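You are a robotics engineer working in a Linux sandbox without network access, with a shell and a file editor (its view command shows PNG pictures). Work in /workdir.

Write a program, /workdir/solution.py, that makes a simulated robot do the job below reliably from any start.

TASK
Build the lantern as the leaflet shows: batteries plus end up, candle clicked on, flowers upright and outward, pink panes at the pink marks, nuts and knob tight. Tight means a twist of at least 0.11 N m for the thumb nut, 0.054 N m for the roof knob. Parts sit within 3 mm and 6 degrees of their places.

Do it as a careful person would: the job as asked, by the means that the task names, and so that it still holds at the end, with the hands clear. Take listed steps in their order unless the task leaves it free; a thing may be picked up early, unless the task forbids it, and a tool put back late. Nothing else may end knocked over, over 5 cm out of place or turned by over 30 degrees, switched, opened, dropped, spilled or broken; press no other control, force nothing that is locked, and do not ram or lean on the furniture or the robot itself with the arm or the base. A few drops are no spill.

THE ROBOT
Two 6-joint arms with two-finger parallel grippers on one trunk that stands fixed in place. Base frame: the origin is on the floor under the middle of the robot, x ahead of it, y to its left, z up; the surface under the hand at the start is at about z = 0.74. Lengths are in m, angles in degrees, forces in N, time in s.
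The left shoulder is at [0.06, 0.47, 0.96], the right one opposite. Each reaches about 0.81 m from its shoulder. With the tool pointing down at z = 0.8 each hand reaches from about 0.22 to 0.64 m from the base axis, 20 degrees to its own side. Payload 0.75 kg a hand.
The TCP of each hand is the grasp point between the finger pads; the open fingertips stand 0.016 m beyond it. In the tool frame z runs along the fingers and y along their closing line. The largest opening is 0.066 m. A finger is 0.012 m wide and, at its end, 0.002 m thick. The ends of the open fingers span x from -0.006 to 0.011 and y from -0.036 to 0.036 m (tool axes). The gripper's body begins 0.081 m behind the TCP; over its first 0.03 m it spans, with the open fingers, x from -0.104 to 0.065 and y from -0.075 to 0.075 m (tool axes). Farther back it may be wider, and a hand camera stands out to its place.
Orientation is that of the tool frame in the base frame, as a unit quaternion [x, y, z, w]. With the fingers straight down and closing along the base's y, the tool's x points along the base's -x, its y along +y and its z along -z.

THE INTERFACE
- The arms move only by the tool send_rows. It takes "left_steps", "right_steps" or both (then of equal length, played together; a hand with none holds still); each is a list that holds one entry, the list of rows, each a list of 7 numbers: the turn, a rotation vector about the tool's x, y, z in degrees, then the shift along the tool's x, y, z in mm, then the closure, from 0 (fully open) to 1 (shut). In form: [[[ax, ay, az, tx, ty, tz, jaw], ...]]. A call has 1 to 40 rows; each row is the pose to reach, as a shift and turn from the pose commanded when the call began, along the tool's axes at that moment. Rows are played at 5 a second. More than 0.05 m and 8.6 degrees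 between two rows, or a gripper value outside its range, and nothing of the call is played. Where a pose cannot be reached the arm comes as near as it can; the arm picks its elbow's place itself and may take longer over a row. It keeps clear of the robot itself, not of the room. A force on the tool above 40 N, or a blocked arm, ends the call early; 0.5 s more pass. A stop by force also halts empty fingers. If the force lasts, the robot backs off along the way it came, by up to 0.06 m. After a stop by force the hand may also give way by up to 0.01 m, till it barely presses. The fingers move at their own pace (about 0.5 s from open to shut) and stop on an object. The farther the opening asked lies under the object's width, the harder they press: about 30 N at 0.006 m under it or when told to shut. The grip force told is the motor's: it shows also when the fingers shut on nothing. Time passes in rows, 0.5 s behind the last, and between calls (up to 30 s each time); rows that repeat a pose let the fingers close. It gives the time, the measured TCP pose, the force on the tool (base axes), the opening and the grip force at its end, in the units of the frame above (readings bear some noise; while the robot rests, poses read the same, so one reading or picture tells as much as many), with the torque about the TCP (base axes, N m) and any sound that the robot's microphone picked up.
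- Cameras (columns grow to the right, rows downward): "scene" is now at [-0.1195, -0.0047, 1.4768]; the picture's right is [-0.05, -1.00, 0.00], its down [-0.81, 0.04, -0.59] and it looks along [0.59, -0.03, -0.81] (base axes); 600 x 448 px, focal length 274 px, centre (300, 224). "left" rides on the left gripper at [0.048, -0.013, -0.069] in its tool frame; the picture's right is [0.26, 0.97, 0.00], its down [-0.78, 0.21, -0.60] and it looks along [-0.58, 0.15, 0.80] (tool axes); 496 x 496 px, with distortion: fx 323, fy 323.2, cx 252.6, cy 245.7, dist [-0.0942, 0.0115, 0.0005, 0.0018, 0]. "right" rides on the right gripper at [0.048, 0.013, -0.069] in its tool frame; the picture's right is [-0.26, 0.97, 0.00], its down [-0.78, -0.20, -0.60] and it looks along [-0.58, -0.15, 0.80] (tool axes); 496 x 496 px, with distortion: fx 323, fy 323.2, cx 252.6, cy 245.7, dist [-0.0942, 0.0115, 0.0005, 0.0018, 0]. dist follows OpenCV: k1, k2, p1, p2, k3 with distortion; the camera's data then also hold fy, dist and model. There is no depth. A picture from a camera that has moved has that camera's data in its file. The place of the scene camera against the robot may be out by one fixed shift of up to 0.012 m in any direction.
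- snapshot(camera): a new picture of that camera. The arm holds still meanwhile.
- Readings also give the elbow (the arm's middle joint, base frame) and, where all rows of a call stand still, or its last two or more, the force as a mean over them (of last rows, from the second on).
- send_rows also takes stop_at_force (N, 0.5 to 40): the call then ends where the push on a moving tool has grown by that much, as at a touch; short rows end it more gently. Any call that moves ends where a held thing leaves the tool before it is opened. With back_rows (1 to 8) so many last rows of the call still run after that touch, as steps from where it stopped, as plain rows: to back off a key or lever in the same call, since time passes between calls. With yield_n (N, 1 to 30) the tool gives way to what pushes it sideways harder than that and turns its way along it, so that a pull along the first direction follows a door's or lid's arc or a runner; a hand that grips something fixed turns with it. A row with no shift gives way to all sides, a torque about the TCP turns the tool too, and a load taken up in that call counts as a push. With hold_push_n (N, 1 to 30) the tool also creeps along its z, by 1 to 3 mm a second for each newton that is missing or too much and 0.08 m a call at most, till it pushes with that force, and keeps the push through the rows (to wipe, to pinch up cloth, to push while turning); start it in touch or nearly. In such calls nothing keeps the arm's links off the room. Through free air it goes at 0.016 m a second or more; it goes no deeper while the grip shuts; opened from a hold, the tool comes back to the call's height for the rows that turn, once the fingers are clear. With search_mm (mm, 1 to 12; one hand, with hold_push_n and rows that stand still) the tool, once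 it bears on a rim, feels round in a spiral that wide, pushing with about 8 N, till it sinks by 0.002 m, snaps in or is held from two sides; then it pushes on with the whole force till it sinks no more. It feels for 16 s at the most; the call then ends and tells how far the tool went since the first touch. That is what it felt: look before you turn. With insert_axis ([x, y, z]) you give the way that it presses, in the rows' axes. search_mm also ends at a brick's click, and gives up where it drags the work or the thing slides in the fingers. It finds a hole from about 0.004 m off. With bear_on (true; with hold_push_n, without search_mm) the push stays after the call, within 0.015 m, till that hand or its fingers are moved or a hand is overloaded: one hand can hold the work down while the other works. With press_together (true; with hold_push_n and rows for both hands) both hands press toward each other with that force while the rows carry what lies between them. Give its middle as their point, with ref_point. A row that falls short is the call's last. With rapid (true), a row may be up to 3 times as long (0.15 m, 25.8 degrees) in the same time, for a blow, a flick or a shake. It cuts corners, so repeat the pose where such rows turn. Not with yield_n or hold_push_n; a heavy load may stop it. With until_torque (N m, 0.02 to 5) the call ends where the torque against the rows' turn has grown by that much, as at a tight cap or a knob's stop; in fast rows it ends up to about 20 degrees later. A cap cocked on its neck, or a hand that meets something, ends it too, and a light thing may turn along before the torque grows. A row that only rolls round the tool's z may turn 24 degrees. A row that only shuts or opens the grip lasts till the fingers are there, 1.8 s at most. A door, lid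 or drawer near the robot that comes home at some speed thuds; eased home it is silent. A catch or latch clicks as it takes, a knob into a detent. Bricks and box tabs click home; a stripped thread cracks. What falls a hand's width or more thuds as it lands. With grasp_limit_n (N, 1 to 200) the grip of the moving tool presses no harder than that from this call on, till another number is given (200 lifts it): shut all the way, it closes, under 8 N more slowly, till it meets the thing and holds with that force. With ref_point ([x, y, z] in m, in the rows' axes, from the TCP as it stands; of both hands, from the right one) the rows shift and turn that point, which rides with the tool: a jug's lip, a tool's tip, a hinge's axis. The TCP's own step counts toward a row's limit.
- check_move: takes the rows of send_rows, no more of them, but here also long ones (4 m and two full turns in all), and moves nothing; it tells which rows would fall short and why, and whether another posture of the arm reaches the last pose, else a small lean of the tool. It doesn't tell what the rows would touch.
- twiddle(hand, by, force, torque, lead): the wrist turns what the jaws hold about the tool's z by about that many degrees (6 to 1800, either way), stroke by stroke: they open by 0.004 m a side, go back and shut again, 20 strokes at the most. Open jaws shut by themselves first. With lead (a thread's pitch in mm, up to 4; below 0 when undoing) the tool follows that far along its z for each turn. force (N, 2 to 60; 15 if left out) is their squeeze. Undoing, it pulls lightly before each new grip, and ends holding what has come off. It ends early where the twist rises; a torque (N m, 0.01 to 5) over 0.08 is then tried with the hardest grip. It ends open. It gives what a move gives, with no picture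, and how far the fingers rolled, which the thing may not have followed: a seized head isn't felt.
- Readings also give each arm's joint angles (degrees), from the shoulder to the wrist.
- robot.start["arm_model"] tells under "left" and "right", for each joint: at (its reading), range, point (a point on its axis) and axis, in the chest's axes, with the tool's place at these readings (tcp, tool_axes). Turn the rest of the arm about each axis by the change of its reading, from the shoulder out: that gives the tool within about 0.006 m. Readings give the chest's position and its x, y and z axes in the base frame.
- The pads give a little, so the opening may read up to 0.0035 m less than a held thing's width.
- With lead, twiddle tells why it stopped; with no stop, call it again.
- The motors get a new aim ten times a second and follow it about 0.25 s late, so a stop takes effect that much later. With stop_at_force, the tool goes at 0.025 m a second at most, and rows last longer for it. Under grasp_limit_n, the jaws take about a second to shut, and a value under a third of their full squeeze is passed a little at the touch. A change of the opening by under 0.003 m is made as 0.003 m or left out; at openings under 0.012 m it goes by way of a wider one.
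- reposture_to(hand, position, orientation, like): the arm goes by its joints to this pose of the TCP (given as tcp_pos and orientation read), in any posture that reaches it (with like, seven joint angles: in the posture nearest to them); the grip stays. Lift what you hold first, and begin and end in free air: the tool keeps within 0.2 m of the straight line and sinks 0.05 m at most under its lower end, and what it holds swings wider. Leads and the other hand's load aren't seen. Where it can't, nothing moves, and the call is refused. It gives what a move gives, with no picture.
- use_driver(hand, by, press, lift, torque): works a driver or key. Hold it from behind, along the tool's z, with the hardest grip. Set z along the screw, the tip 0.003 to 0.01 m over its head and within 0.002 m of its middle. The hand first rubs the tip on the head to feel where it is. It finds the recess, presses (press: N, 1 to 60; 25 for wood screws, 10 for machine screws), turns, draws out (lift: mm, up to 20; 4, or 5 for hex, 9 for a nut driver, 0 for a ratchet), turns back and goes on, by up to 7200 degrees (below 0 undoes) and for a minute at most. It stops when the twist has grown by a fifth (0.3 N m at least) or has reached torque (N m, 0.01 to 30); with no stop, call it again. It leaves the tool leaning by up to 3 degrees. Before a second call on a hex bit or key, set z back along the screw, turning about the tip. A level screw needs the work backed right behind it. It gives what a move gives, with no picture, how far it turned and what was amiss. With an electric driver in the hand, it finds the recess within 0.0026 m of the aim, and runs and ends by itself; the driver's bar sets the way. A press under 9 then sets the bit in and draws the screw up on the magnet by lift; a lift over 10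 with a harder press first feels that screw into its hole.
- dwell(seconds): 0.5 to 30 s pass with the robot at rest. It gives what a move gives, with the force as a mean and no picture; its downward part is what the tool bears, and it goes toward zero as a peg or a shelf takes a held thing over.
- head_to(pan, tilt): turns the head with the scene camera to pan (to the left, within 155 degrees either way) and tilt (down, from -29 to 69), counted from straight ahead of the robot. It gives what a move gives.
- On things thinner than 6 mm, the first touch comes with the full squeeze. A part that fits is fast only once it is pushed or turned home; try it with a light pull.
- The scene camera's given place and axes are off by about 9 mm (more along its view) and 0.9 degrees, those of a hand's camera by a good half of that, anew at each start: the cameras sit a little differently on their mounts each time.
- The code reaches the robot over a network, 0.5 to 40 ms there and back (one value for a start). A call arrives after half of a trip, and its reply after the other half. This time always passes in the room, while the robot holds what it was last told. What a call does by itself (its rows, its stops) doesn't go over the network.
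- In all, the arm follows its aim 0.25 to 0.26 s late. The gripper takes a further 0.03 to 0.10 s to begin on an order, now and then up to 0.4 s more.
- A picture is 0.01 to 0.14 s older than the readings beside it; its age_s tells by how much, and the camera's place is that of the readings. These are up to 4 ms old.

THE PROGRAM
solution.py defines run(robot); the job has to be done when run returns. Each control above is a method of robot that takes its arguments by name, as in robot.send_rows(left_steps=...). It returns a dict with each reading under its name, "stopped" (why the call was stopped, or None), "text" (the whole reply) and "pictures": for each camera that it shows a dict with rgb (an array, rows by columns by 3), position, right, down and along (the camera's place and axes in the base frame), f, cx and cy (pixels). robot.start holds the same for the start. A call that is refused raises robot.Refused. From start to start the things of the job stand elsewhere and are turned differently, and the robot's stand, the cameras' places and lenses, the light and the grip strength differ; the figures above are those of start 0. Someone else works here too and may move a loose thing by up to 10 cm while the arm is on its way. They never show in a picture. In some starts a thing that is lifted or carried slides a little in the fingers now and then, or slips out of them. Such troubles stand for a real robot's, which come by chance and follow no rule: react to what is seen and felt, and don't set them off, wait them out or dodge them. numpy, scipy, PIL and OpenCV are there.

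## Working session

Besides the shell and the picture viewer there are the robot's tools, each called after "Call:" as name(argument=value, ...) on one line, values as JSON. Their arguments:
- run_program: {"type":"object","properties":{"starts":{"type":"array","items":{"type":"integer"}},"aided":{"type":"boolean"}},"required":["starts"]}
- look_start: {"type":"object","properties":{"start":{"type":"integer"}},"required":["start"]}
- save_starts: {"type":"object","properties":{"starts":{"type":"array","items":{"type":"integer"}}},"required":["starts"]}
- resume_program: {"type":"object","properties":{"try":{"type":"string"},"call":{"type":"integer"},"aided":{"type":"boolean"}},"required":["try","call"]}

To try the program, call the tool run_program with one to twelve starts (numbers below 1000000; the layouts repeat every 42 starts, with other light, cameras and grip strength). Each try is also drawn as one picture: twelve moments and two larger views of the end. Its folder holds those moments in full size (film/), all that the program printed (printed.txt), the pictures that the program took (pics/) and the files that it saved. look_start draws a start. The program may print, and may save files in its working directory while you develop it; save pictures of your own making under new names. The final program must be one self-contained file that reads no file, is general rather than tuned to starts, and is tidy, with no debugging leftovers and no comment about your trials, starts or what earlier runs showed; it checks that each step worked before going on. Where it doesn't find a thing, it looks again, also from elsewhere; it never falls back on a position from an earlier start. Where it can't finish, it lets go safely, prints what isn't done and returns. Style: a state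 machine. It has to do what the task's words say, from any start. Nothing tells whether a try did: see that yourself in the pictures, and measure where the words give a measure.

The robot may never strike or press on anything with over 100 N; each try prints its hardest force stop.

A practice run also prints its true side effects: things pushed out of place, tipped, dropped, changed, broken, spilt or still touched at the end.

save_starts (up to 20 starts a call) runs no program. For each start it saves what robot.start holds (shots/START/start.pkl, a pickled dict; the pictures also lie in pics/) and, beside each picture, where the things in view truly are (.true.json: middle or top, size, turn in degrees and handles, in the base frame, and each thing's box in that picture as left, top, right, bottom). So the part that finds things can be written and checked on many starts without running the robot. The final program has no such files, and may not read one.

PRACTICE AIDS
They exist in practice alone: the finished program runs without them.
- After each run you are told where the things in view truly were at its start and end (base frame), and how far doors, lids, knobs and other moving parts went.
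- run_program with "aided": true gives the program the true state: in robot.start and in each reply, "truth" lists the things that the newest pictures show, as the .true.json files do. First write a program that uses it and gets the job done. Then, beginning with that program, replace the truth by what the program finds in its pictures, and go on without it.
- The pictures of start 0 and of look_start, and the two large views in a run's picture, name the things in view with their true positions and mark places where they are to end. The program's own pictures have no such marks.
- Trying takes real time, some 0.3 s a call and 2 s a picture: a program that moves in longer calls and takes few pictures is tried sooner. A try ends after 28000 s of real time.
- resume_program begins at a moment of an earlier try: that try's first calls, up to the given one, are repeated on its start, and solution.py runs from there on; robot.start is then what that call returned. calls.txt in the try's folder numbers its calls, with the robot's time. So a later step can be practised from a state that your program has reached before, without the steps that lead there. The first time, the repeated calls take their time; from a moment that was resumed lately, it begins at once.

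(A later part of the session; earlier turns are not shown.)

```bash
cd /workdir/src; cat s00_head.py s10_kinematics.py s20_shape.py s25_parts.py
```

```text
"""Builds the flower lantern with two arms.

Lengths are in mm and angles in radians. Poses are 4x4 matrices in the kit's frame: its origin is
on the mat under the middle of the lantern's base, x points away from the robot and z up.
"""
import copy
import itertools
from functools import cached_property

import cv2
import numpy as np
from scipy.linalg import block_diag
from scipy.ndimage import minimum_filter1d
from scipy.spatial import ConvexHull
from scipy.spatial.transform import Rotation

cv2.setNumThreads(1)
DEG = np.pi / 180
UP = np.array([0.0, 0.0, 1.0])
HANDS = ("left", "right")


# ---------------------------------------------------------------- rigid motions

def rot_about(axis, a):
    """Rotation matrices about a coordinate axis, for one angle or an array of them."""
    i, j = (axis + 1) % 3, (axis + 2) % 3
    R = np.zeros(np.shape(a) + (3, 3))
    R[..., axis, axis] = 1
    R[..., i, i] = R[..., j, j] = np.cos(a)
    R[..., j, i] = np.sin(a)
    R[..., i, j] = -R[..., j, i]
    return R


def rot_x(a):
    return rot_about(0, a)


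def rot_y(a):
    return rot_about(1, a)


def rot_z(a):
    return rot_about(2, a)


def rot_exp(w):
    return cv2.Rodrigues(np.asarray(w, float))[0]


def rot_log(R):
    v = 0.5 * np.array([R[2, 1] - R[1, 2], R[0, 2] - R[2, 0], R[1, 0] - R[0, 1]])
    s, c = np.linalg.norm(v), 0.5 * (np.trace(R) - 1)
    if c < -0.9:
        return Rotation.from_matrix(R).as_rotvec()
    return v if s < 1e-9 else v * np.arctan2(s, c) / s


def pose(p=(0, 0, 0), R=np.eye(3)):
    T = np.zeros(np.broadcast_shapes(np.shape(p)[:-1], np.shape(R)[:-2]) + (4, 4))
    T[..., :3, :3], T[..., :3, 3], T[..., 3, 3] = R, p, 1
    return T


def inverse(T):
    return np.linalg.inv(T)


def apply(T, points):
    """Points (or one point) moved by a pose; a stack of poses gives a stack of results."""
    if T.ndim == 2:
        return np.asarray(points) @ T[:3, :3].T + T[:3, 3]
    return np.atleast_2d(points) @ np.swapaxes(T[..., :3, :3], -1, -2) + T[..., None, :3, 3]


def shifted(T, d):
    return pose(T[..., :3, 3] + d, T[..., :3, :3])


def nudged(T, x):
    """T shifted by x[:3] and turned by x[3:] about its own origin, both in the parent's axes."""
    return pose(T[:3, 3] + x[:3], rot_exp(x[3:]) @ T[:3, :3])


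def offset(A, B):
    """The x with nudged(B, x) == A."""
    return np.r_[A[:3, 3] - B[:3, 3], rot_log(A[:3, :3] @ B[:3, :3].T)]


def lever(d):
    """Takes a nudge about one point to the same nudge about a point d farther on."""
    J = np.eye(6)
    J[:3, 3:] = np.cross(np.eye(3), d).T
    return J


def turned(R):
    """Takes a nudge into axes turned by R."""
    return np.kron(np.eye(2), R)


def length(v):
    return np.linalg.norm(v, axis=-1)


def unit(v):
    return v / (length(v)[..., None] + 1e-12)


def wrap(a, period=2 * np.pi):
    return (a + period / 2) % period - period / 2


def angle_between(a, b):
    return np.arccos(np.clip(np.sum(unit(a) * unit(b), -1), -1, 1))


def turn_onto(a, b):
    """The least rotation that takes the direction a to b."""
    axis = np.cross(a, b)
    if length(axis) < 1e-9:
        axis = np.cross(a, [0.3, 0.8, 0.5])
    return rot_exp(unit(axis) * angle_between(a, b))


def aimed(heading, pitch, roll=0.0):
    """Tool axes: from straight down, leant by pitch toward heading and rolled about the fingers."""
    return rot_z(heading) @ rot_y(-pitch) @ rot_z(roll) @ np.diag([-1.0, 1.0, -1.0])


def combinations(*lists):
    """Every choice of one value from each list, as one flat array per list."""
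    return [a.ravel() for a in np.meshgrid(*lists, indexing="ij")]


def spread(shift, turn):
    """A 6x6 covariance from standard deviations in mm and degrees (numbers or triples)."""
    return np.diag(np.r_[np.broadcast_to(shift, 3), np.broadcast_to(turn, 3) * DEG] ** 2)


# DEBUG
import time, sys
def note(*words):
    print(*[np.round(w, 2) if isinstance(w, (float, np.ndarray)) else w for w in words])


def show(x):
    return np.r_[x[:3], x[3:] / DEG]
from s00_head import *


# ---------------------------------------------------------------- kinematics and its calibration

SHOULDER = {"left": np.array([60.0, 470, 960]), "right": np.array([60.0, -470, 960])}
UPPER_ARM, FOREARM, HAND = np.array([59.55, 0, 300]), 300.0, 199.8
FLANGE_TO_TOOL = np.array([[0, 0, 1.0], [0, 1, 0], [-1, 0, 0]])
JOINT_LOW = np.array([-120, -95, 12, -166, 12, -166]) * DEG
JOINT_HIGH = np.array([120, 66, 165, 166, 119, 166]) * DEG


def forward(q):
    """Tool pose in the shoulder's frame, and a point on and the axis of each joint."""
    q = np.asarray(q)
    R1 = rot_z(q[..., 0])
    R3 = R1 @ rot_y(q[..., 1] + q[..., 2] - np.pi / 2)
    R4 = R3 @ rot_x(q[..., 3])
    R6 = R4 @ rot_y(q[..., 4]) @ rot_x(q[..., 5])
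    elbow = R1 @ rot_y(q[..., 1]) @ UPPER_ARM
    wrist = elbow + FOREARM * R3[..., 0]
    points = np.stack([0 * elbow, 0 * elbow, elbow, wrist, wrist, wrist], -2)
    axes = np.stack([R1[..., 2], R1[..., 1], R1[..., 1], R3[..., 0], R4[..., 1], R6[..., 0]], -2)
    return pose(wrist + HAND * R6[..., 0], R6 @ FLANGE_TO_TOOL), points, axes


def backward(T):
    """Joint angles for tool poses in the shoulder's frame, with the wrist bent down; NaN out of reach."""
    R6 = T[..., :3, :3] @ FLANGE_TO_TOOL.T
    wrist = T[..., :3, 3] - HAND * R6[..., 0]
    upper, slant = length(UPPER_ARM), np.arctan2(UPPER_ARM[0], UPPER_ARM[2])
    c = (length(wrist) ** 2 - upper ** 2 - FOREARM ** 2) / (2 * upper * FOREARM)
    bend = np.arccos(np.where(np.abs(c) <= 1, c, np.nan))
    q1 = np.arctan2(wrist[..., 1], wrist[..., 0])
    q2 = np.arctan2(length(wrist[..., :2]), wrist[..., 2]) - np.arctan2(FOREARM * np.sin(bend), upper + FOREARM * c) - slant
    M = np.swapaxes(rot_z(q1) @ rot_y(q2 + bend + slant - np.pi / 2), -1, -2) @ R6
    return np.stack([q1, q2, bend + slant, np.arctan2(M[..., 1, 0], -M[..., 2, 0]),
                     np.arccos(np.clip(M[..., 0, 0], -1, 1)), np.arctan2(M[..., 0, 1], M[..., 0, 2])], -1)


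def joint_room(q):
    """By what angle the hand may turn before a joint, or the arm's length, is at its end; negative beyond that."""
    stretch = 3.0 * (0.996 - np.cos((q[..., 2] - 0.196) / 2))
    return np.nan_to_num(np.minimum(np.minimum(q - JOINT_LOW, JOINT_HIGH - q).min(-1), stretch), nan=-9)


def camera_mount(hand):
    side = 1 if hand == "left" else -1
    axes = np.array([[side * 0.2563, 0.9666, 0], [-0.7757, side * 0.2052, -0.5967], [-0.5766, side * 0.153, 0.8025]])
    u, _, vt = np.linalg.svd(axes.T)
    return pose([47.8, -side * 12.7, -69.3], u @ vt)


class Calibration:
    """Where an arm and its camera truly are for given joint readings.

    Its 18 unknowns are the shoulder's pose, the joints' zeros and the camera's place on the tool.
    """

    DOUBT = np.r_[15, 15, 3, np.array([0.6, 0.6, 1, 1.3, 0.7, 0.4, 3.5, 1.6, 2.2]) * DEG, 4.5, 3.5, 5, np.full(3, 0.35 * DEG)]

    def __init__(self, hand, kit):
        self.shoulder, self.zero, self.mount = inverse(kit) @ pose(SHOULDER[hand]), np.zeros(6), camera_mount(hand)

    def adjust(self, x):
        self.shoulder, self.zero, self.mount = nudged(self.shoulder, x[:6]), self.zero + x[6:12], nudged(self.mount, x[12:])

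    def tool(self, q):
        return self.shoulder @ forward(q + self.zero)[0]

    def joints(self, T):
        return backward(inverse(self.shoulder) @ T) - self.zero

    def camera(self, q):
        return self.tool(q) @ self.mount

    def forearm(self, q):
        """The pose of the elbow, with x along the forearm."""
        _, points, axes = forward(q + self.zero)
        along, across = axes[..., 3, :], axes[..., 2, :]
        return self.shoulder @ pose(points[..., 2, :], np.stack([along, across, np.cross(along, across)], -1))

    def skeleton(self, q):
        """Shoulder, elbow, wrist and the root of the fingers."""
        T, points, _ = forward(q + self.zero)
        line = np.concatenate([points[..., 1:4, :], (T[..., :3, 3] - 90 * T[..., :3, 2])[..., None, :]], -2)
        return apply(self.shoulder, line)

    def by_joints(self, q, point):
        """How the joints nudge the hand about a point."""
        _, points, axes = forward(q + self.zero)
        points, axes = apply(self.shoulder, points), axes @ self.shoulder[:3, :3].T
        return np.c_[np.cross(axes, point - points), axes].T

    def slopes(self, q):
        """How the unknowns nudge the camera."""
        eye = self.camera(q)[:3, 3]
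        return np.c_[lever(eye - self.shoulder[:3, 3]), self.by_joints(q, eye), turned(self.tool(q)[:3, :3])]
from s10_kinematics import *


# ---------------------------------------------------------------- shapes

def square(x, y, z, dx, dy):
    return np.array([(x + i * dx / 2, y + j * dy / 2, z) for i, j in ((-1, -1), (1, -1), (1, 1), (-1, 1))], float)


def ring(x, y, z, r, n):
    a = np.linspace(0, 2 * np.pi, n, endpoint=False)
    return np.c_[x + r * np.cos(a), y + r * np.sin(a), z + 0 * a]


def cuboid(xs, ys, zs):
    return np.array(list(itertools.product(xs, ys, zs)), float)


class Shape:
    """A rigid thing as convex solids (to hide and to hit), and edges and coloured patches (to be seen)."""

    def __init__(self, step=2.0, colour=None):
        self.step, self.colour = step, colour
        self.solids, self.rounds, self.patches = [], [], []
        self.points, self.tangents = np.zeros((0, 3)), np.zeros((0, 3))
        self.skin = np.zeros((0, 3), np.float32)

    def solid(self, corners, spacing=5.0):
        """Adds a convex solid; points along its sharp ridges join the skin that may touch other things."""
        corners = np.asarray(corners, float)
        hull = ConvexHull(corners)
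        planes = np.unique(hull.equations.round(5), axis=0)
        skin = [corners]
        for face, others, normal in zip(hull.simplices, hull.neighbors, hull.equations[:, :3]):
            for k, other in enumerate(others):
                a, b = sorted(np.delete(face, k))
                if normal @ hull.equations[other, :3] < 0.99:
                    n = int(length(corners[a] - corners[b]) / spacing)
                    skin.append(np.linspace(corners[a], corners[b], n + 2)[1:-1])
        skin = np.unique(np.vstack(skin).round(2), axis=0).astype(np.float32)
        middle = (corners.min(0) + corners.max(0)) / 2
        self.solids.append((planes.astype(np.float32), skin, middle, length(corners - middle).max()))
        self.skin = np.vstack([self.skin, skin])
        if self.colour:
            a, b, c = corners[hull.simplices].transpose(1, 0, 2)
            areas = length(np.cross(b - a, c - a))[:, None] * hull.equations[:, :3]
            self.patches.append((self.colour, (a + b + c) / 3, areas))

    def edge(self, points, tangents):
        self.points = np.vstack([self.points, points])
        self.tangents = np.vstack([self.tangents, tangents])

    def line(self, a, b):
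        a, b = np.asarray(a, float), np.asarray(b, float)
        n = max(2, round(length(b - a) / self.step))
        self.edge(np.linspace(a, b, n + 2)[1:-1], np.tile(unit(b - a), (n, 1)))

    def loop(self, corners):
        for a, b in zip(corners, np.roll(corners, -1, axis=0)):
            self.line(a, b)

    def circle(self, x, y, z, r):
        points = ring(x, y, z, r, max(12, int(2 * np.pi * r / self.step)))
        self.edge(points, np.cross(UP, points - (x, y, z)) / r)

    def box(self, x, y, z0, z1, dx, dy, edges=True):
        low, high = square(x, y, z0, dx, dy), square(x, y, z1, dx, dy)
        self.solid(np.vstack([low, high]))
        if edges:
            self.loop(low)
            self.loop(high)
            for a, b in zip(low, high):
                self.line(a, b)

    def barrel(self, x, y, z0, z1, r0, r1=None, rims=(True, True), outline=True):
        r1 = r0 if r1 is None else r1
        n = 6 if max(r0, r1) < 5 else 10 if max(r0, r1) < 15 else 16
        self.solid(np.vstack([ring(x, y, z0, r0, n), ring(x, y, z1, r1, n)]), 8.0)
        for show, r, z in zip(rims, (r0, r1), (z0, z1)):
            if show:
                self.circle(x, y, z, r)
        if outline:
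            self.rounds.append((x, y, z0, z1, r0, r1))

    def edges_from(self, eye):
        """All edge samples, with the outlines of round solids as seen from eye."""
        points, tangents = [self.points], [self.tangents]
        for x, y, z0, z1, r0, r1 in self.rounds:
            d = np.hypot(eye[0] - x, eye[1] - y)
            r_eye = r0 + (r1 - r0) * (eye[2] - z0) / (z1 - z0)
            if abs(r_eye) >= d:
                continue
            n = max(2, int(np.hypot(z1 - z0, r1 - r0) / self.step))
            for side in (-1, 1):
                a = np.arctan2(eye[1] - y, eye[0] - x) + side * np.arccos(r_eye / d)
                low, high = (np.array([x + r * np.cos(a), y + r * np.sin(a), z]) for r, z in ((r0, z0), (r1, z1)))
                points.append(np.linspace(low, high, n + 2)[1:-1])
                tangents.append(np.tile(unit(high - low), (n, 1)))
        return np.vstack(points), np.vstack(tangents)

    def hides(self, eye, points, slack=0.15):
        """Which points lie behind one of the solids, but for one that houses the eye; all in the shape's frame."""
        hidden = np.zeros(len(points), bool)
        rays = points - eye
        sights = unit(rays)
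        for planes, _, middle, radius in self.solids:
            d = middle - eye
            near = np.flatnonzero(~hidden & (d @ d - np.maximum(sights @ d, 0) ** 2 < (radius + 2) ** 2))
            start = planes[:, :3] @ eye + planes[:, 3] + slack
            if len(near) and start.max() > 12:
                rate = rays[near] @ planes[:, :3].T
                t = -start / np.where(np.abs(rate) < 1e-9, 1e-9, rate)
                hidden[near] = np.maximum(np.where(rate < 0, t, 0).max(1), 0) < np.minimum(np.where(rate >= 0, t, 1).min(1), 1)
        return hidden


def depth_of(points, planes, T):
    """For each pose in T: how near the points, moved by it, come to the convex solid with these planes."""
    moved = (planes @ T).astype(np.float32)
    return (moved[..., :3] @ points.T + moved[..., 3:]).max(1).min(1)


def clearance(shape, poses, things, enough=25.0):
    """The least gap between the shape, at each of the poses, and the things [(shape, pose)]; at most enough."""
    poses = np.reshape(poses, (-1, 4, 4))
    gap = np.full(len(poses), enough)
    middles = apply(poses, np.array([s[2] for s in shape.solids]))
    radii = np.array([s[3] for s in shape.solids])
    for other, place in things:
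        theirs = apply(place, np.array([s[2] for s in other.solids]))
        rough = length(middles[:, :, None] - theirs) - radii[:, None] - np.array([s[3] for s in other.solids])
        if rough.min() >= enough:
            continue
        T = inverse(place) @ poses
        back = inverse(T)
        for i, j in zip(*np.nonzero(rough.min(0) < enough)):
            mine, solid = shape.solids[i], other.solids[j]
            k = np.flatnonzero((rough[:, i, j] < gap) & (gap > -1))
            k = k[(apply(T[k], mine[2])[:, 0] @ solid[0][:, :3].T + solid[0][:, 3]).max(1) - mine[3] < gap[k]]
            if len(k):
                gap[k] = np.minimum.reduce([gap[k], depth_of(mine[1], solid[0], T[k]), depth_of(solid[1], mine[0], back[k])])
    return gap
from s20_shape import *


# ---------------------------------------------------------------- the grippers and the kit

FINGERTIP = 15.7
WIDEST = 66.0
MAT_HEIGHT = 751.0
TABLE, WALL = -11.0, -650.0
DECK = 21.6
POCKET = DECK - 6
ROD_TOP = 152.8
RODS = [(50.0, 50.0), (50.0, -50.0), (-50.0, 50.0), (-50.0, -50.0)]
MAT = (-205.0, 115.0, -390.0, 390.0)
BORE = 9.5
PAD = np.array([3.3, 0, 9.5])
GRIPPERS = {}


def gripper_shape(hand, gap):
    """The gripper's solids in the tool's frame."""
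    key = hand, round(gap * 5) / 5
    if key not in GRIPPERS:
        if len(GRIPPERS) > 80:
            GRIPPERS.clear()
        shape = GRIPPERS[key] = Shape()
        for side in (-1, 1):
            def finger(points):
                return (np.array(points, float) + (0, key[1] / 2, 0)) * (1, side, 1)
            shape.solid(finger([(x, y, FINGERTIP) for x in (-1.7, 8.3) for y in (0, 1.8)]
                               + [(x, y, -51) for x in (-26, 21.5) for y in (6.6, 31)]))
            shape.solid(finger(np.vstack([cuboid((-28, 23), (6.6, 31), (-51, -56)), cuboid((-17, 17), (2, 28), (-82,))])), 7)
        side = -1 if hand == "left" else 1
        shape.solid(np.vstack([cuboid((-16, 16), (-75, 75), (-81, -102)), cuboid((-37,), (-25, 25), (-89, -102)),
                               cuboid((28,), (-32, 32), (-95, -102))]), 7)
        shape.solid(cuboid((-39, 16), (-26, 26), (-133, -102)), 10)
        shape.solid(np.vstack([ring(0, 0, z, 38, 8) for z in (-133, -215)]), 12)
        shape.solid([(x, y, z) for x, z in ((-104, -93), (-120, -118), (-85, -137), (-39, -130), (-39, -113)) for y in (-26, 26)], 8)
        shape.solid([(x, side * y, z) for x, z in ((16, -88), (46, -69), (65, -80), (65, -90), (50, -102), (16, -102))
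                     for y in (0, 27)], 8)
    return GRIPPERS[key]


def finger_edges(gap):
    """The edges of the fingers that their own camera sees."""
    shape = Shape()
    a, b, c, apex = (-1.62, -0.08, 15.6), (8.2, 0.04, 15.8), (8.2, 1.71, 15.8), (1.9, 1.86, -1.84)
    for side in (-1, 1):
        for ends in ((a, b), (a, (-20.14, 5.06, -36.1)), (b, (18.09, 5.55, -36.1)), (c, (18.51, 24.72, -36.1)),
                     (apex, (8.63, 5.32, -36.1)), (apex, (-10.28, 5.17, -36.1))):
            shape.line(*(np.array(ends) + (0, gap / 2, 0)) * (1, side, 1))
    return shape


def forearm_shape():
    shape = Shape()
    shape.solid(cuboid((0, FOREARM), (-34, 34), (-28, 28)), 15)
    return shape


def base_shape():
    """The lantern's base with its pockets, pink marks and rods."""
    shape = Shape(3.0)
    shape.box(0, 0, 0, DECK, 150, 150)
    shape.loop(square(0, 0, DECK, 25, 43))
    for side in (-1, 1):
        shape.loop(square(side * 67, 0, DECK + 0.2, 10, 50))
    for x, y in RODS:
        shape.loop(square(x, y, DECK, 23.4, 23.4))
        shape.barrel(x, y, DECK, ROD_TOP - 1.5, 2.95, rims=(False, False))
        shape.circle(x, y, ROD_TOP, 1.9)
    return shape


def racks_shape():
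    """What is fixed to the mat, and the mat's outline."""
    shape = Shape(2.5)
    shape.box(-150, 0, 0, 13.5, 30, 84)
    for side in (-1, 1):
        shape.circle(-150, side * 25, 13.5, 7.7)
        shape.box(-90, 300 + side * 51.5, 0, 14, 94, 17, edges=False)
    for x, y in itertools.product((3, 73), (-180, -310)):
        shape.box(x, y, 0, 17, 20, 70, edges=False)
    shape.step = 6.0
    shape.loop(square((MAT[0] + MAT[1]) / 2, (MAT[2] + MAT[3]) / 2, 0, MAT[1] - MAT[0], MAT[3] - MAT[2]))
    return shape


def ground_shape():
    shape = Shape()
    shape.solid(cuboid(MAT[:2], MAT[2:], (TABLE, 0)), 1e3)
    shape.solid(cuboid((-500, 500), (WALL, 900), (TABLE - 200, TABLE)), 1e4)
    return shape


def leaflet_shape():
    """A board that leans back from its foot, and the room behind it."""
    shape = Shape(8.0)
    face = [(0, -212, TABLE), (0, 212, TABLE), (145, 212, 255), (145, -212, 255)]
    shape.solid(face + [(200, y, TABLE) for y in (-212, 212)], 20)
    shape.loop(np.array(face, float))
    return shape


def holder_shape():
    shape = Shape(1.5, "dark")
    shape.box(0, 0, 0, 6, 21.5, 40.5)
    shape.barrel(0, 0, 6, 9, 27, outline=False)
    shape.box(0, 0, 9, 45.8, 21.8, 40.8)
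    for y in (-BORE, BORE):
        shape.circle(0, y, 45.8, 7.8)
    return shape


def battery_shape():
    shape = Shape(1.2, "navy")
    shape.barrel(0, 0, 0, 35, 7)
    shape.colour = "silver"
    shape.barrel(0, 0, 35, 49, 7, rims=(False, True))
    return shape


def candle_shape():
    shape = Shape(2.0, "cream")
    shape.barrel(0, 0, 0, 63.3, 27)
    shape.barrel(0, 0, 63.3, 66, 27, 23.7, rims=(False, True), outline=False)
    shape.colour = "amber"
    shape.barrel(0, 0, 71, 85, 4.4, 0.8, rims=(False, False))
    return shape


def post_shape():
    shape = Shape(2.0, "dark")
    shape.box(0, 0, 0, 120, 22, 22, edges=False)
    outline = np.vstack([apply(pose(R=rot_z(k * np.pi / 2)), [(11, -11, 0), (11, -2.4, 0), (6, -2.4, 0), (6, 2.4, 0), (11, 2.4, 0)])
                         for k in range(4)])
    for z in (0, 120):
        shape.loop(outline + (0, 0, z))
        shape.circle(0, 0, z, 3.6)
    shape.step = 4.0
    for corner in outline[::5]:
        shape.line(corner, corner + (0, 0, 120))
    return shape


def pane_shape(colour):
    """The flowers are on the face toward -x."""
    shape = Shape(3.0, colour)
    shape.box(0, 0, 0, 113, 3, 87)
    return shape


def frame_shape():
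    shape = Shape(3.0, "brown")
    for k, outline in itertools.product(range(4), ([(36, -15), (36, 15), (66, 15), (66, -15)], [(36, 15), (15, 36), (15, 66), (66, 66), (66, 15)])):
        shape.solid(apply(pose(R=rot_z(k * np.pi / 2)), [(x, y, z) for x, y in outline for z in (0, 6)]), 8)
    for z in (0, 6):
        shape.loop(square(0, 0, z, 132, 132))
        shape.circle(0, 0, z, 36)
        for x, y in RODS:
            shape.circle(x, y, z, 3.6)
    return shape


def nut_shape():
    shape = Shape(1.2, "brass")
    shape.barrel(0, 0, 0, 3, 6.4, rims=(True, False))
    shape.barrel(0, 0, 3, 12, 11.3)
    for z in (0, 12):
        shape.circle(0, 0, z, 3.15)
    return shape


def roof_shape():
    shape = Shape(2.0, "dark")
    shape.barrel(0, 0, 0, 5.6, 35, rims=(True, False), outline=False)
    shape.barrel(0, 0, 5.6, 7.8, 46, outline=False)
    shape.barrel(0, 0, 7.8, 27.8, 46, 13.7, rims=(False, False))
    shape.barrel(0, 0, 27.8, 46, 13.7)
    shape.barrel(0, 0, 46, 54, 2.9, rims=(False, False))
    return shape


def knob_shape():
    shape = Shape(1.2, "brass")
    shape.barrel(0, 0, 0, 2, 7, rims=(True, False))
    shape.barrel(0, 0, 2, 12, 12.8)
    for z0, z1, r0, r1 in ((12, 14.6, 11, 9.6), (14.6, 16.7, 9.6, 5.6), (16.7, 17.5, 5.6, 1.5)):
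        shape.barrel(0, 0, z0, z1, r0, r1, rims=(False, False))
    shape.circle(0, 0, 0, 3)
    return shape


class Kind:
    """A kind of part: its shape, how often it repeats about its z axis, the ways it rests and the ways to hold it.

    Each way to rest is a tilt, in degrees, after a turn about the part's axis.
    """

    def __init__(self, name, shape, turns, middle, rests=((0, 0),)):
        self.name, self.shape, self.turns, self.middle = name, shape, turns, np.array([0, 0, middle])
        self.rests = [rot_y(tilt * DEG) @ rot_z(turn * DEG) for tilt, turn in rests]
        self.colours = list(dict.fromkeys(patch[0] for patch in shape.patches))
        self.radius = length(shape.skin - self.middle).max()
        self.tools, self.widths, self.costs = np.zeros((0, 4, 4)), np.zeros(0), np.zeros(0)
        low = shape.skin[shape.skin[:, 2] < 0.1]
        self.foot = low[[np.argmax(low @ (np.cos(a), np.sin(a), 0)) for a in (np.arange(4) + 0.4) * np.pi / 2]].astype(float)

    def hold(self, width, points, pitches, heading=0, cost=0.0, short=0.0):
        """Adds the grips that have the pads at one of the points, or short of it, and leave the rest of the part alone."""
        k, pitch, roll = combinations(range(len(points)), np.array(pitches) * DEG, (0, np.pi))
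        R = aimed(heading * DEG, pitch, roll)
        tools = pose(np.array(points)[k] - R @ (PAD + short * UP), R)
        tools = tools[clearance(gripper_shape("left", width + 6), tools, [(self.shape, np.eye(4))], 3.0) > 1.5]
        lever_arm = length(apply(tools, PAD)[:, 0, :2])
        self.tools = np.vstack([self.tools, tools])
        self.widths = np.r_[self.widths, np.full(len(tools), width)]
        self.costs = np.r_[self.costs, cost + 0.01 * lever_arm]
        return self

    def variants(self, T):
        """The poses that look the same as T; for a round part the first has its y axis level."""
        first = np.arctan2(T[2, 1], T[2, 0]) if self.turns > 4 and T[2, 2] < 0.999 else 0
        return T @ pose(R=rot_z(first + np.arange(self.turns) * 2 * np.pi / self.turns))


def on_axis(*heights):
    return [(0, 0, z) for z in heights]


ROUND = 24
ANY_WAY = (0, 0), (90, 0), (180, 0)
FOREARM_SHAPE = forearm_shape()
BASE = Kind("base", base_shape(), 2, 11)
HOLDER = (Kind("battery holder", holder_shape(), 2, 23, ((0, 0), (113, 0), (100, 90), (180, 0)))
          .hold(21.8, [(0, y, z) for y in (0, -12) for z in (30, 39)], range(-30, 91, 10), 90)
          .hold(40.8, on_axis(30, 39), range(0, 91, 10), 0))
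BATTERY = (Kind("battery", battery_shape(), ROUND, 25, ANY_WAY).hold(14, on_axis(42), range(0, 141, 10), short=1)
           .hold(14, on_axis(25), range(30, 151, 10), cost=0.3, short=1.5).hold(14, on_axis(8), range(45, 181, 15), cost=0.5, short=1))
CANDLE = Kind("candle", candle_shape(), ROUND, 35, ANY_WAY[:2]).hold(54, on_axis(52, 40), range(0, 131, 10)).hold(54, on_axis(15), range(90, 181, 15), cost=0.5)
POST = Kind("corner post", post_shape(), 4, 60, ANY_WAY[:2]).hold(22, on_axis(108, 90), range(0, 101, 10)).hold(22, on_axis(60, 25), range(45, 136, 15), cost=0.3)
PANES = [Kind(f"{colour} pane", pane_shape(colour), 1, 56, ()).hold(3, [(0, y, 103) for y in (-20, 0, 20)], range(-90, 91, 10), 90)
         .hold(3, [(0, y, z) for y in (-30, 30) for z in (80, 45)], range(-105, 106, 15), 90, 0.3) for colour in ("pink", "blue")]
FRAME = Kind("top frame", frame_shape(), 4, 3).hold(30, [(-51, 0, 3)], range(-50, 51, 10), 90)
NUT = Kind("thumb nut", nut_shape(), ROUND, 7, ANY_WAY).hold(22.6, on_axis(10), range(0, 61, 10)).hold(22.6, on_axis(7), range(75, 181, 15), cost=0.5)
ROOF = Kind("roof", roof_shape(), ROUND, 15, ((0, 0), (130, 0))).hold(27.4, on_axis(39), range(0, 71, 10))
KNOB = Kind("roof knob", knob_shape(), ROUND, 9, ANY_WAY).hold(25.4, on_axis(10), range(0, 61, 10)).hold(25.4, on_axis(7), range(75, 181, 15), cost=0.5)


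class Part:
    """One loose part: where it was last seen (None if lost), and whether it has been built in."""

    def __init__(self, kind, T):
        self.kind, self.shape, self.pose = kind, kind.shape, T
        self.built = kind is BASE

    @property
    def middle(self):
        return apply(self.pose, self.kind.middle)


def racked_parts():
    """The parts that come in their own stands on the mat."""
    return ([Part(POST, pose((65, 150 + 60 * k, 0))) for k in range(4)] + [Part(FRAME, pose((-90, 300, 14)))]
            + [Part(kind, pose((x + 2.4, y, 0), rot_y(-2.4 * DEG))) for x in (3, 73) for kind, y in zip(PANES, (-180, -310))])
```

```bash
cd /workdir/src; cat s50_arm.py s55_cell.py
```

```text
from s30_vision import *


# ---------------------------------------------------------------- moving an arm

STIFFNESS = np.array([80, 225, 240, 30, 80, 9]) * 1000.0


class Trouble(Exception):
    """A step did not go as planned."""


def travel(a, b):
    """How far the hand's farthest corner moves between tool poses."""
    corners = np.array([[0, 0, 60.0], [-100, 0, -90], [0, 75, -90], [0, -75, -90]])
    return length(apply(a, corners) - apply(b, corners)).max(-1)


def subdivide(corners, step):
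    """Postures along the straight joint path through the corners, about step mm apart."""
    path = [corners[0]]
    for a, b in zip(corners, corners[1:]):
        T = forward(np.linspace(a, b, 5))[0]
        path += list(np.linspace(a, b, int(travel(T[:-1], T[1:]).sum() / step) + 2)[1:])


class Arm:
    """One arm: its readings, its calibration, and commands that allow for sag and friction.

    In a tight place its way_out holds the fingers' opening and the shift that get the hand free.
    """

    def __init__(self, robot, hand):
        self.robot, self.hand, self.partner = robot, hand, None
        self.cal = Calibration(hand, np.eye(4))
        self.held, self.grip, self.width = None, None, 0.0
        self.way_out = None
        self.jaw = 0.0
        self.bias, self.side = np.zeros(6), np.zeros(6)
        self.friction = np.array([0.1, 0.75, 0.2, 0.1, 0.1, 0.1]) * DEG
        self.heard, self.astray = "", False
        self.read(robot.start)
        self.aim = self.q.copy()
        self.command = forward(self.q)[0]

    def read(self, reply):
        p, quaternion = (reply[f"{self.hand}_{key}"] for key in ("tcp_pos", "orientation"))
        self.q = backward(pose(1000 * np.array(p) - SHOULDER[self.hand], Rotation.from_quat(quaternion).as_matrix()))
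        self.gap = 1000 * reply[f"{self.hand}_finger_gap"]
        self.force, self.torque = (np.array(reply[f"{self.hand}_{key}"]) for key in ("ft_force", "wrist_torque"))

    def call(self, control, **arguments):
        """Uses one of the robot's controls and takes both arms' readings from the reply."""
        reply = getattr(self.robot, control)(**arguments)
        self.read(reply)
        self.partner.read(reply)
        self.heard += "".join(line for line in reply["text"].splitlines() if line.startswith("heard"))
        return reply

    @property
    def tool(self):
        return self.cal.tool(self.q)

    @property
    def empty(self):
        """Whether the fingers have shut farther than the held part allows."""
        return self.gap < max(self.width - 5, 0.4)

    @property
    def shape(self):
        return gripper_shape(self.hand, self.gap)

    def sag(self, q):
        wrist = length(forward(q)[1][3, :2])
        return np.array([0, 0.0022 * wrist, 0.5, 0, 0, 0]) * DEG + self.bias

    def rows(self, commands, jaws):
        """Poses (in the shoulder's frame, as read) and closures as the argument of send_rows."""
        steps, turn = [], np.zeros(3)
        for D, jaw in zip(inverse(self.command) @ np.array(commands), jaws):
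            r = rot_log(D[:3, :3])
            turn = min((r, r - 2 * np.pi * unit(r)), key=lambda v: length(v - turn))
            steps.append([float(v) for v in (*turn / DEG, *D[:3, 3], jaw)])
        return {f"{self.hand}_steps": [steps]}

    def reaches(self, postures):
        """Asks the robot whether it would follow a path of postures to the end."""
        picks = np.unique(np.linspace(0, len(postures) - 1, 36).astype(int))
        commands = [forward(q - self.sag(q))[0] for q in np.asarray(postures)[picks]]
        try:
            return "short" not in self.robot.check_move(**self.rows(commands, [self.jaw] * len(commands)))["text"]
        except self.robot.Refused:
            return False

    def send(self, commands, jaw=None, **options):
        """Plays poses as rows; returns why the robot stopped, or None."""
        jaws = np.broadcast_to(self.jaw if jaw is None else jaw, len(commands))
        rows, last = [], self.command
        for T, closure in zip(commands, jaws):
            x = offset(T, last)
            n = int(max(length(x[:3]) / 48, length(x[3:]) / (8.3 * DEG))) + 1
            rows += [(nudged(last, x * k / n), closure) for k in range(1, n + 1)]
            last = T
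        for first in range(0, len(rows), 40):
            reply = self.call("send_rows", **self.rows(*zip(*rows[first:first + 40])), **options)
            self.command, self.jaw = rows[first:first + 40][-1]
            stopped = reply["stopped"] or ("out of reach" if "out of reach" in reply["text"] else None)
            if stopped:
                self.resume()
                self.astray = True
            if self.held and self.empty:
                raise Trouble(f"the {self.held.kind.name} slipped out of the fingers")
            if stopped:
                return stopped
        return None

    def resume(self):
        """After the robot has set its own aim, takes the present posture as the one commanded."""
        self.aim, self.side = self.q.copy(), np.zeros(6)
        self.command = forward(self.q - self.sag(self.q))[0]

    def play(self, postures, jaw=None, rest=1, strain=0.0, **options):
        """Goes through postures, one per row, leading each moving joint by its friction and by a strain."""
        commands = []
        for q in postures:
            step = q - self.aim
            self.side = np.where(np.abs(step) > 0.04 * DEG, np.sign(step), self.side)
            self.aim = q
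            commands.append(forward(q - self.sag(q) + self.side * self.friction + strain)[0])
        return self.send(commands + commands[-1:] * rest, jaw, **options)

    def strain(self, point, force):
        """How far the joints give when the hand pushes down at a point with a force."""
        return -force * self.cal.by_joints(self.aim, point)[2] / STIFFNESS

    def adapt(self, before):
        """Learns sag and friction from where a slow move through free air came to rest."""
        miss = np.clip(self.q - self.aim, -DEG, DEG) * ((self.aim - before) * self.side > 0.5 * DEG)
        self.bias += 0.2 * miss
        self.friction = np.clip(self.friction - 0.15 * miss * self.side, 0, 1.2 * DEG)

    def sweep(self, path, speeds):
        """A move through free air along postures, each passed at its speed in mm a row, easing in and out."""
        T = forward(path)[0]
        turns = length(Rotation.from_matrix(T[1:, :3, :3] @ np.swapaxes(T[:-1, :3, :3], 1, 2)).as_rotvec())
        way = np.r_[0, np.cumsum(np.maximum(length(np.diff(T[:, :3, 3], axis=0)), turns / DEG * 5.5) / speeds[1:] + 1e-6)]
        n = int(way[-1]) + 3
        pace = np.minimum(np.minimum(np.arange(1, n + 1), np.arange(n, 0, -1)), 3) + 0.0
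        marks = np.cumsum(pace) / pace.sum() * way[-1]
        return self.play(np.stack([np.interp(marks, way, path[:, j]) for j in range(6)], 1))

    def line(self, goal, step, start=None):
        """Postures that take the tool straight to the goal."""
        start = self.cal.tool(self.aim) if start is None else start
        x = offset(goal, start)
        n = int(travel(goal, start) / step) + 1
        postures = self.cal.joints(np.array([nudged(start, x * k / n) for k in range(1, n + 1)]))
        if joint_room(postures).min() < -6 * DEG:
            raise Trouble("the arm does not reach")
        return postures

    def glide(self, goal, step=8.0, free=False, **options):
        """A straight move, step mm a row."""
        before = self.aim
        stopped = self.play(self.line(goal, step), **options)
        if free and not stopped:
            self.adapt(before)
        return stopped

    def miss(self, goal, point):
        return apply(self.tool, point) - apply(goal, point)

    def settle(self, goal, point, tolerance=1.0, height=2.0, tries=4, correction=0.0):
        """Corrects the aim in free air until a point of the tool is read to be where the goal has it.

        Returns the correction, which is best kept for the next few millimetres.
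        """
        correction = correction + np.zeros(3)
        for _ in range(tries):
            miss = self.miss(goal, point)
            miss *= np.r_[[length(miss[:2]) > tolerance] * 2, abs(miss[2]) > height]
            if not miss.any():
                break
            correction -= 0.7 * miss
            if length(correction) > 10:
                raise Trouble(f"the {self.hand} hand is held back by something")
            if self.glide(shifted(goal, correction), 4.0, rest=0):
                raise Trouble(f"the {self.hand} arm was stopped")
        return correction

    def relax(self):
        """Stops pushing on whatever the hand touches."""
        pushing = self.command
        self.resume()
        command, self.command = self.command, pushing
        self.send([command])

    def open_to(self, gap):
        jaw = float(np.clip(1 - gap / WIDEST, 0, 1))
        if abs(jaw - self.jaw) > 0.03:
            self.send([self.command] * 2, jaw)

    def shut(self, force=200):
        self.send([self.command] * 3, 1.0, grasp_limit_n=force)

    def repose(self, q):
        """Commands a posture outright, which also makes the commanded pose known again."""
        self.aim, self.side, self.astray = q, np.zeros(6), False
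        self.command = forward(q - self.sag(q))[0]
        self.call("reposture_to", hand=self.hand, position=list((self.command[:3, 3] + SHOULDER[self.hand]) / 1000),
                  orientation=list(Rotation.from_matrix(self.command[:3, :3]).as_quat()))
from s50_arm import *


# ---------------------------------------------------------------- the work cell: room to move, and looking

class Cell:
    """Both arms and all that is known to be around them."""

    def __init__(self, robot):
        self.robot, self.kit = robot, np.eye(4)
        self.arms = [Arm(robot, hand) for hand in HANDS]
        self.arms[0].partner, self.arms[1].partner = self.arms[::-1]
        self.racks, self.ground = (racks_shape(), np.eye(4)), (ground_shape(), np.eye(4))
        self.fixed, self.unknown = [self.racks, self.ground], []
        self.base = Part(BASE, np.eye(4))
        self.parts = [self.base] + racked_parts()
        self.parts += [Part(kind, None) for kind in (HOLDER, BATTERY, BATTERY, CANDLE, NUT, NUT, NUT, NUT, ROOF, KNOB)]
        self.random = np.random.default_rng(0)

    def lay_out(self, kit, leaflet):
        """Takes the kit's pose in the robot's frame, which also places the robot's own stand."""
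        self.kit = kit
        for arm in self.arms:
            arm.cal = Calibration(arm.hand, kit)
        surroundings = Shape()
        surroundings.solid(apply(inverse(kit), cuboid((-200, 175), (-700, 700), (700, 845))), 40)
        surroundings.solid(cuboid((-900, 500), (WALL - 300, WALL), (-200, 900)), 1e4)
        self.fixed += [(surroundings, np.eye(4))] + leaflet

    def expect_anything(self, anything):
        """While parts are being looked for, the hands keep over all that could stand on the table."""
        shape = Shape()
        shape.solid(cuboid((-300, 220), (-540, 500), (TABLE, 90)), 1e3)
        self.unknown = [(shape, np.eye(4))] * anything

    def loose(self, *kinds):
        return [part for part in self.parts if part.kind in kinds and not part.built]

    def lost(self):
        return [part for part in self.parts if part.pose is None]

    def snapshot(self, camera):
        return Picture(self.robot.snapshot(camera=camera)["pictures"][camera])

    def holder(self, part):
        return next((arm for arm in self.arms if arm.held is part), None)

    def things(self, without=()):
        """All that stands still."""
        held = [arm.held for arm in self.arms]
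        return self.fixed + [(p.shape, p.pose) for p in self.parts if p.pose is not None and p not in held and p not in without]

    def burden(self, arm, without=()):
        """A forearm, its gripper and what that holds, as things."""
        load = [(arm.held.shape, arm.tool @ arm.grip)] if arm.held and arm.held not in without else []
        return [(FOREARM_SHAPE, arm.cal.forearm(arm.q)), (arm.shape, arm.tool)] + load

    def room(self, arm, q, enough=25.0, reserved=()):
        """The clearance of the arm, with what it holds, in each of the postures."""
        other = arm.partner
        things, T = self.things() + self.burden(other) + self.unknown + list(reserved), arm.cal.tool(q)
        gap = np.minimum(clearance(arm.shape, T, things, enough), clearance(FOREARM_SHAPE, arm.cal.forearm(q), things, enough))
        if arm.held:
            gap = np.minimum(gap, clearance(arm.held.shape, T @ arm.grip, things, enough))
        return np.minimum(gap, self.elbow_room(arm, q, other.q))

    def apart(self, arm, q):
        """The clearance between the arm in each of the postures and the other arm."""
        things = self.burden(arm.partner)
        return np.minimum.reduce([clearance(arm.shape, arm.cal.tool(q), things, 60.0), self.elbow_room(arm, q, arm.partner.q) + 15,
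                                  clearance(FOREARM_SHAPE, arm.cal.forearm(q), things, 60.0)])

    def elbow_room(self, arm, q, other_q):
        """The clearance between the two arms' links."""
        blend = np.array([[np.interp(t, range(4), row) for row in np.eye(4)] for t in np.r_[0.5, 0.75, np.linspace(1, 3, 9)]])
        mine, theirs = (blend @ a.cal.skeleton(np.atleast_2d(joints)) for a, joints in ((arm, q), (arm.partner, other_q)))
        return length(mine[:, :, None] - theirs[:, None]).min((1, 2)) - 85

    def escapes(self, arm, q, margin):
        """Ways out from a posture, as (corners, room at the end): none, and straight ones that get no tighter."""
        T, here = arm.cal.tool(q), self.room(arm, q[None], margin)[0]
        ways, back = [([], here)], -T[:3, 2]
        for direction in (UP, back, unit(UP + back), unit(back * (1, 1, 0.1))):
            line = arm.cal.joints(shifted(T, np.arange(10, 171, 10)[:, None] * direction))
            line = line[np.cumprod(joint_room(line) > -4 * DEG) > 0]
            room = self.room(arm, line, margin) if len(line) else np.zeros(0)
            room = room[np.cumprod(room > max(here - 1.5, min(here, 0.5))) > 0]
            free = [k for k in range(3, len(room)) if room[k] >= margin] or list(range(len(room)))[-1:]
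            ways += [(list(line[k % 3:k + 1:3]), room[k]) for k in free[:7:6]]
        return ways

    def route(self, arm, goal, margin=20.0):
        """The corners of a joint path to the goal that keeps clear of everything, or None."""
        start = arm.aim
        outs, ins = self.escapes(arm, start, margin), self.escapes(arm, goal, margin)
        if ins[0][1] < 0.5:
            return None

        def clear(out, vias, way_in):
            path = subdivide([([start] + out[0])[-1], *vias, ([goal] + way_in[0])[-1]], 10.0)
            T = arm.cal.tool(path)
            need = np.minimum(np.minimum(out[1] - 1 + 0.2 * travel(T, T[0]), way_in[1] - 1 + 0.2 * travel(T, T[-1])), margin)
            return all((self.room(arm, path[k::3], margin) >= need[k::3]).all() for k in range(min(3, len(path))))

        def corners(out, vias, way_in):
            return out[0] + vias + way_in[0][::-1] + [goal]

        def effort(option):
            steps = np.diff([start, *corners(*option)], axis=0) * (2, 2, 1.5, 0.6, 0.6, 0.4)
            return np.abs(steps).max(1).sum() - 0.03 * (option[0][1] + option[2][1])

        options = []
        for out, way_in, lift in itertools.product(outs, ins, (0, 12, 30)):
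            ends = ([start] + out[0])[-1], ([goal] + way_in[0])[-1]
            options.append((out, [q - (0, lift * DEG, 0, 0, 0, 0) for q in ends if lift], way_in))
        options.sort(key=effort)
        for _ in range(80):
            via = (start + goal) / 2 + self.random.normal((0, -20, 0, 0, 0, 0), (15, 15, 20, 30, 25, 40)) * DEG
            out, way_in = (ways[self.random.integers(len(ways))] for ways in (outs, ins))
            options.append((out, [np.clip(via, JOINT_LOW, JOINT_HIGH)], way_in))
        free = itertools.islice((corners(*option) for option in options if clear(*option)), 4)
        return next((way for way in free if arm.reaches(subdivide([start, *way], 25.0))), None)

    def try_going(self, arm, goal, margin=20.0):
        """Moves an arm to a posture round all that is in the way, if there is such a way; it goes slowly where room is scarce."""
        if arm.astray and self.room(arm, arm.q[None])[0] > 15:
            arm.repose(arm.q)
        corners = self.route(arm, goal, margin)
        if not corners:
            return False
        path = subdivide([arm.aim, *corners], 4.0)
        room = minimum_filter1d(np.repeat(self.room(arm, path[::3]), 3)[:len(path)], 9)
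        stopped = arm.sweep(path, np.clip(2 * room - 2, 6, 28.0 if arm.held else 40.0))
        if stopped:
            raise Trouble(f"the {arm.hand} arm was stopped: {stopped}")
        return True

    def go(self, arm, goal):
        """Moves an arm to a posture; the other one makes way if it must and can."""
        other = arm.partner
        if not other.held and not self.parked(other):
            if self.apart(arm, goal)[0] > 40 and self.try_going(arm, goal):
                return
            self.park(other)
        if not self.try_going(arm, goal) and not self.try_going(arm, goal, 9.0):
            raise Trouble(f"no free way for the {arm.hand} arm")

    def rest_posture(self, arm):
        return np.array([-8 if arm.hand == "left" else 8, -28, 105, 0, 75, 0]) * DEG

    def parked(self, arm):
        return np.abs(arm.aim - self.rest_posture(arm)).max() < 3 * DEG

    def park(self, arm):
        if not self.parked(arm) and not any(self.try_going(arm, self.rest_posture(arm), margin) for margin in (20.0, 6.0)):
            raise Trouble(f"the {arm.hand} arm cannot withdraw")
```

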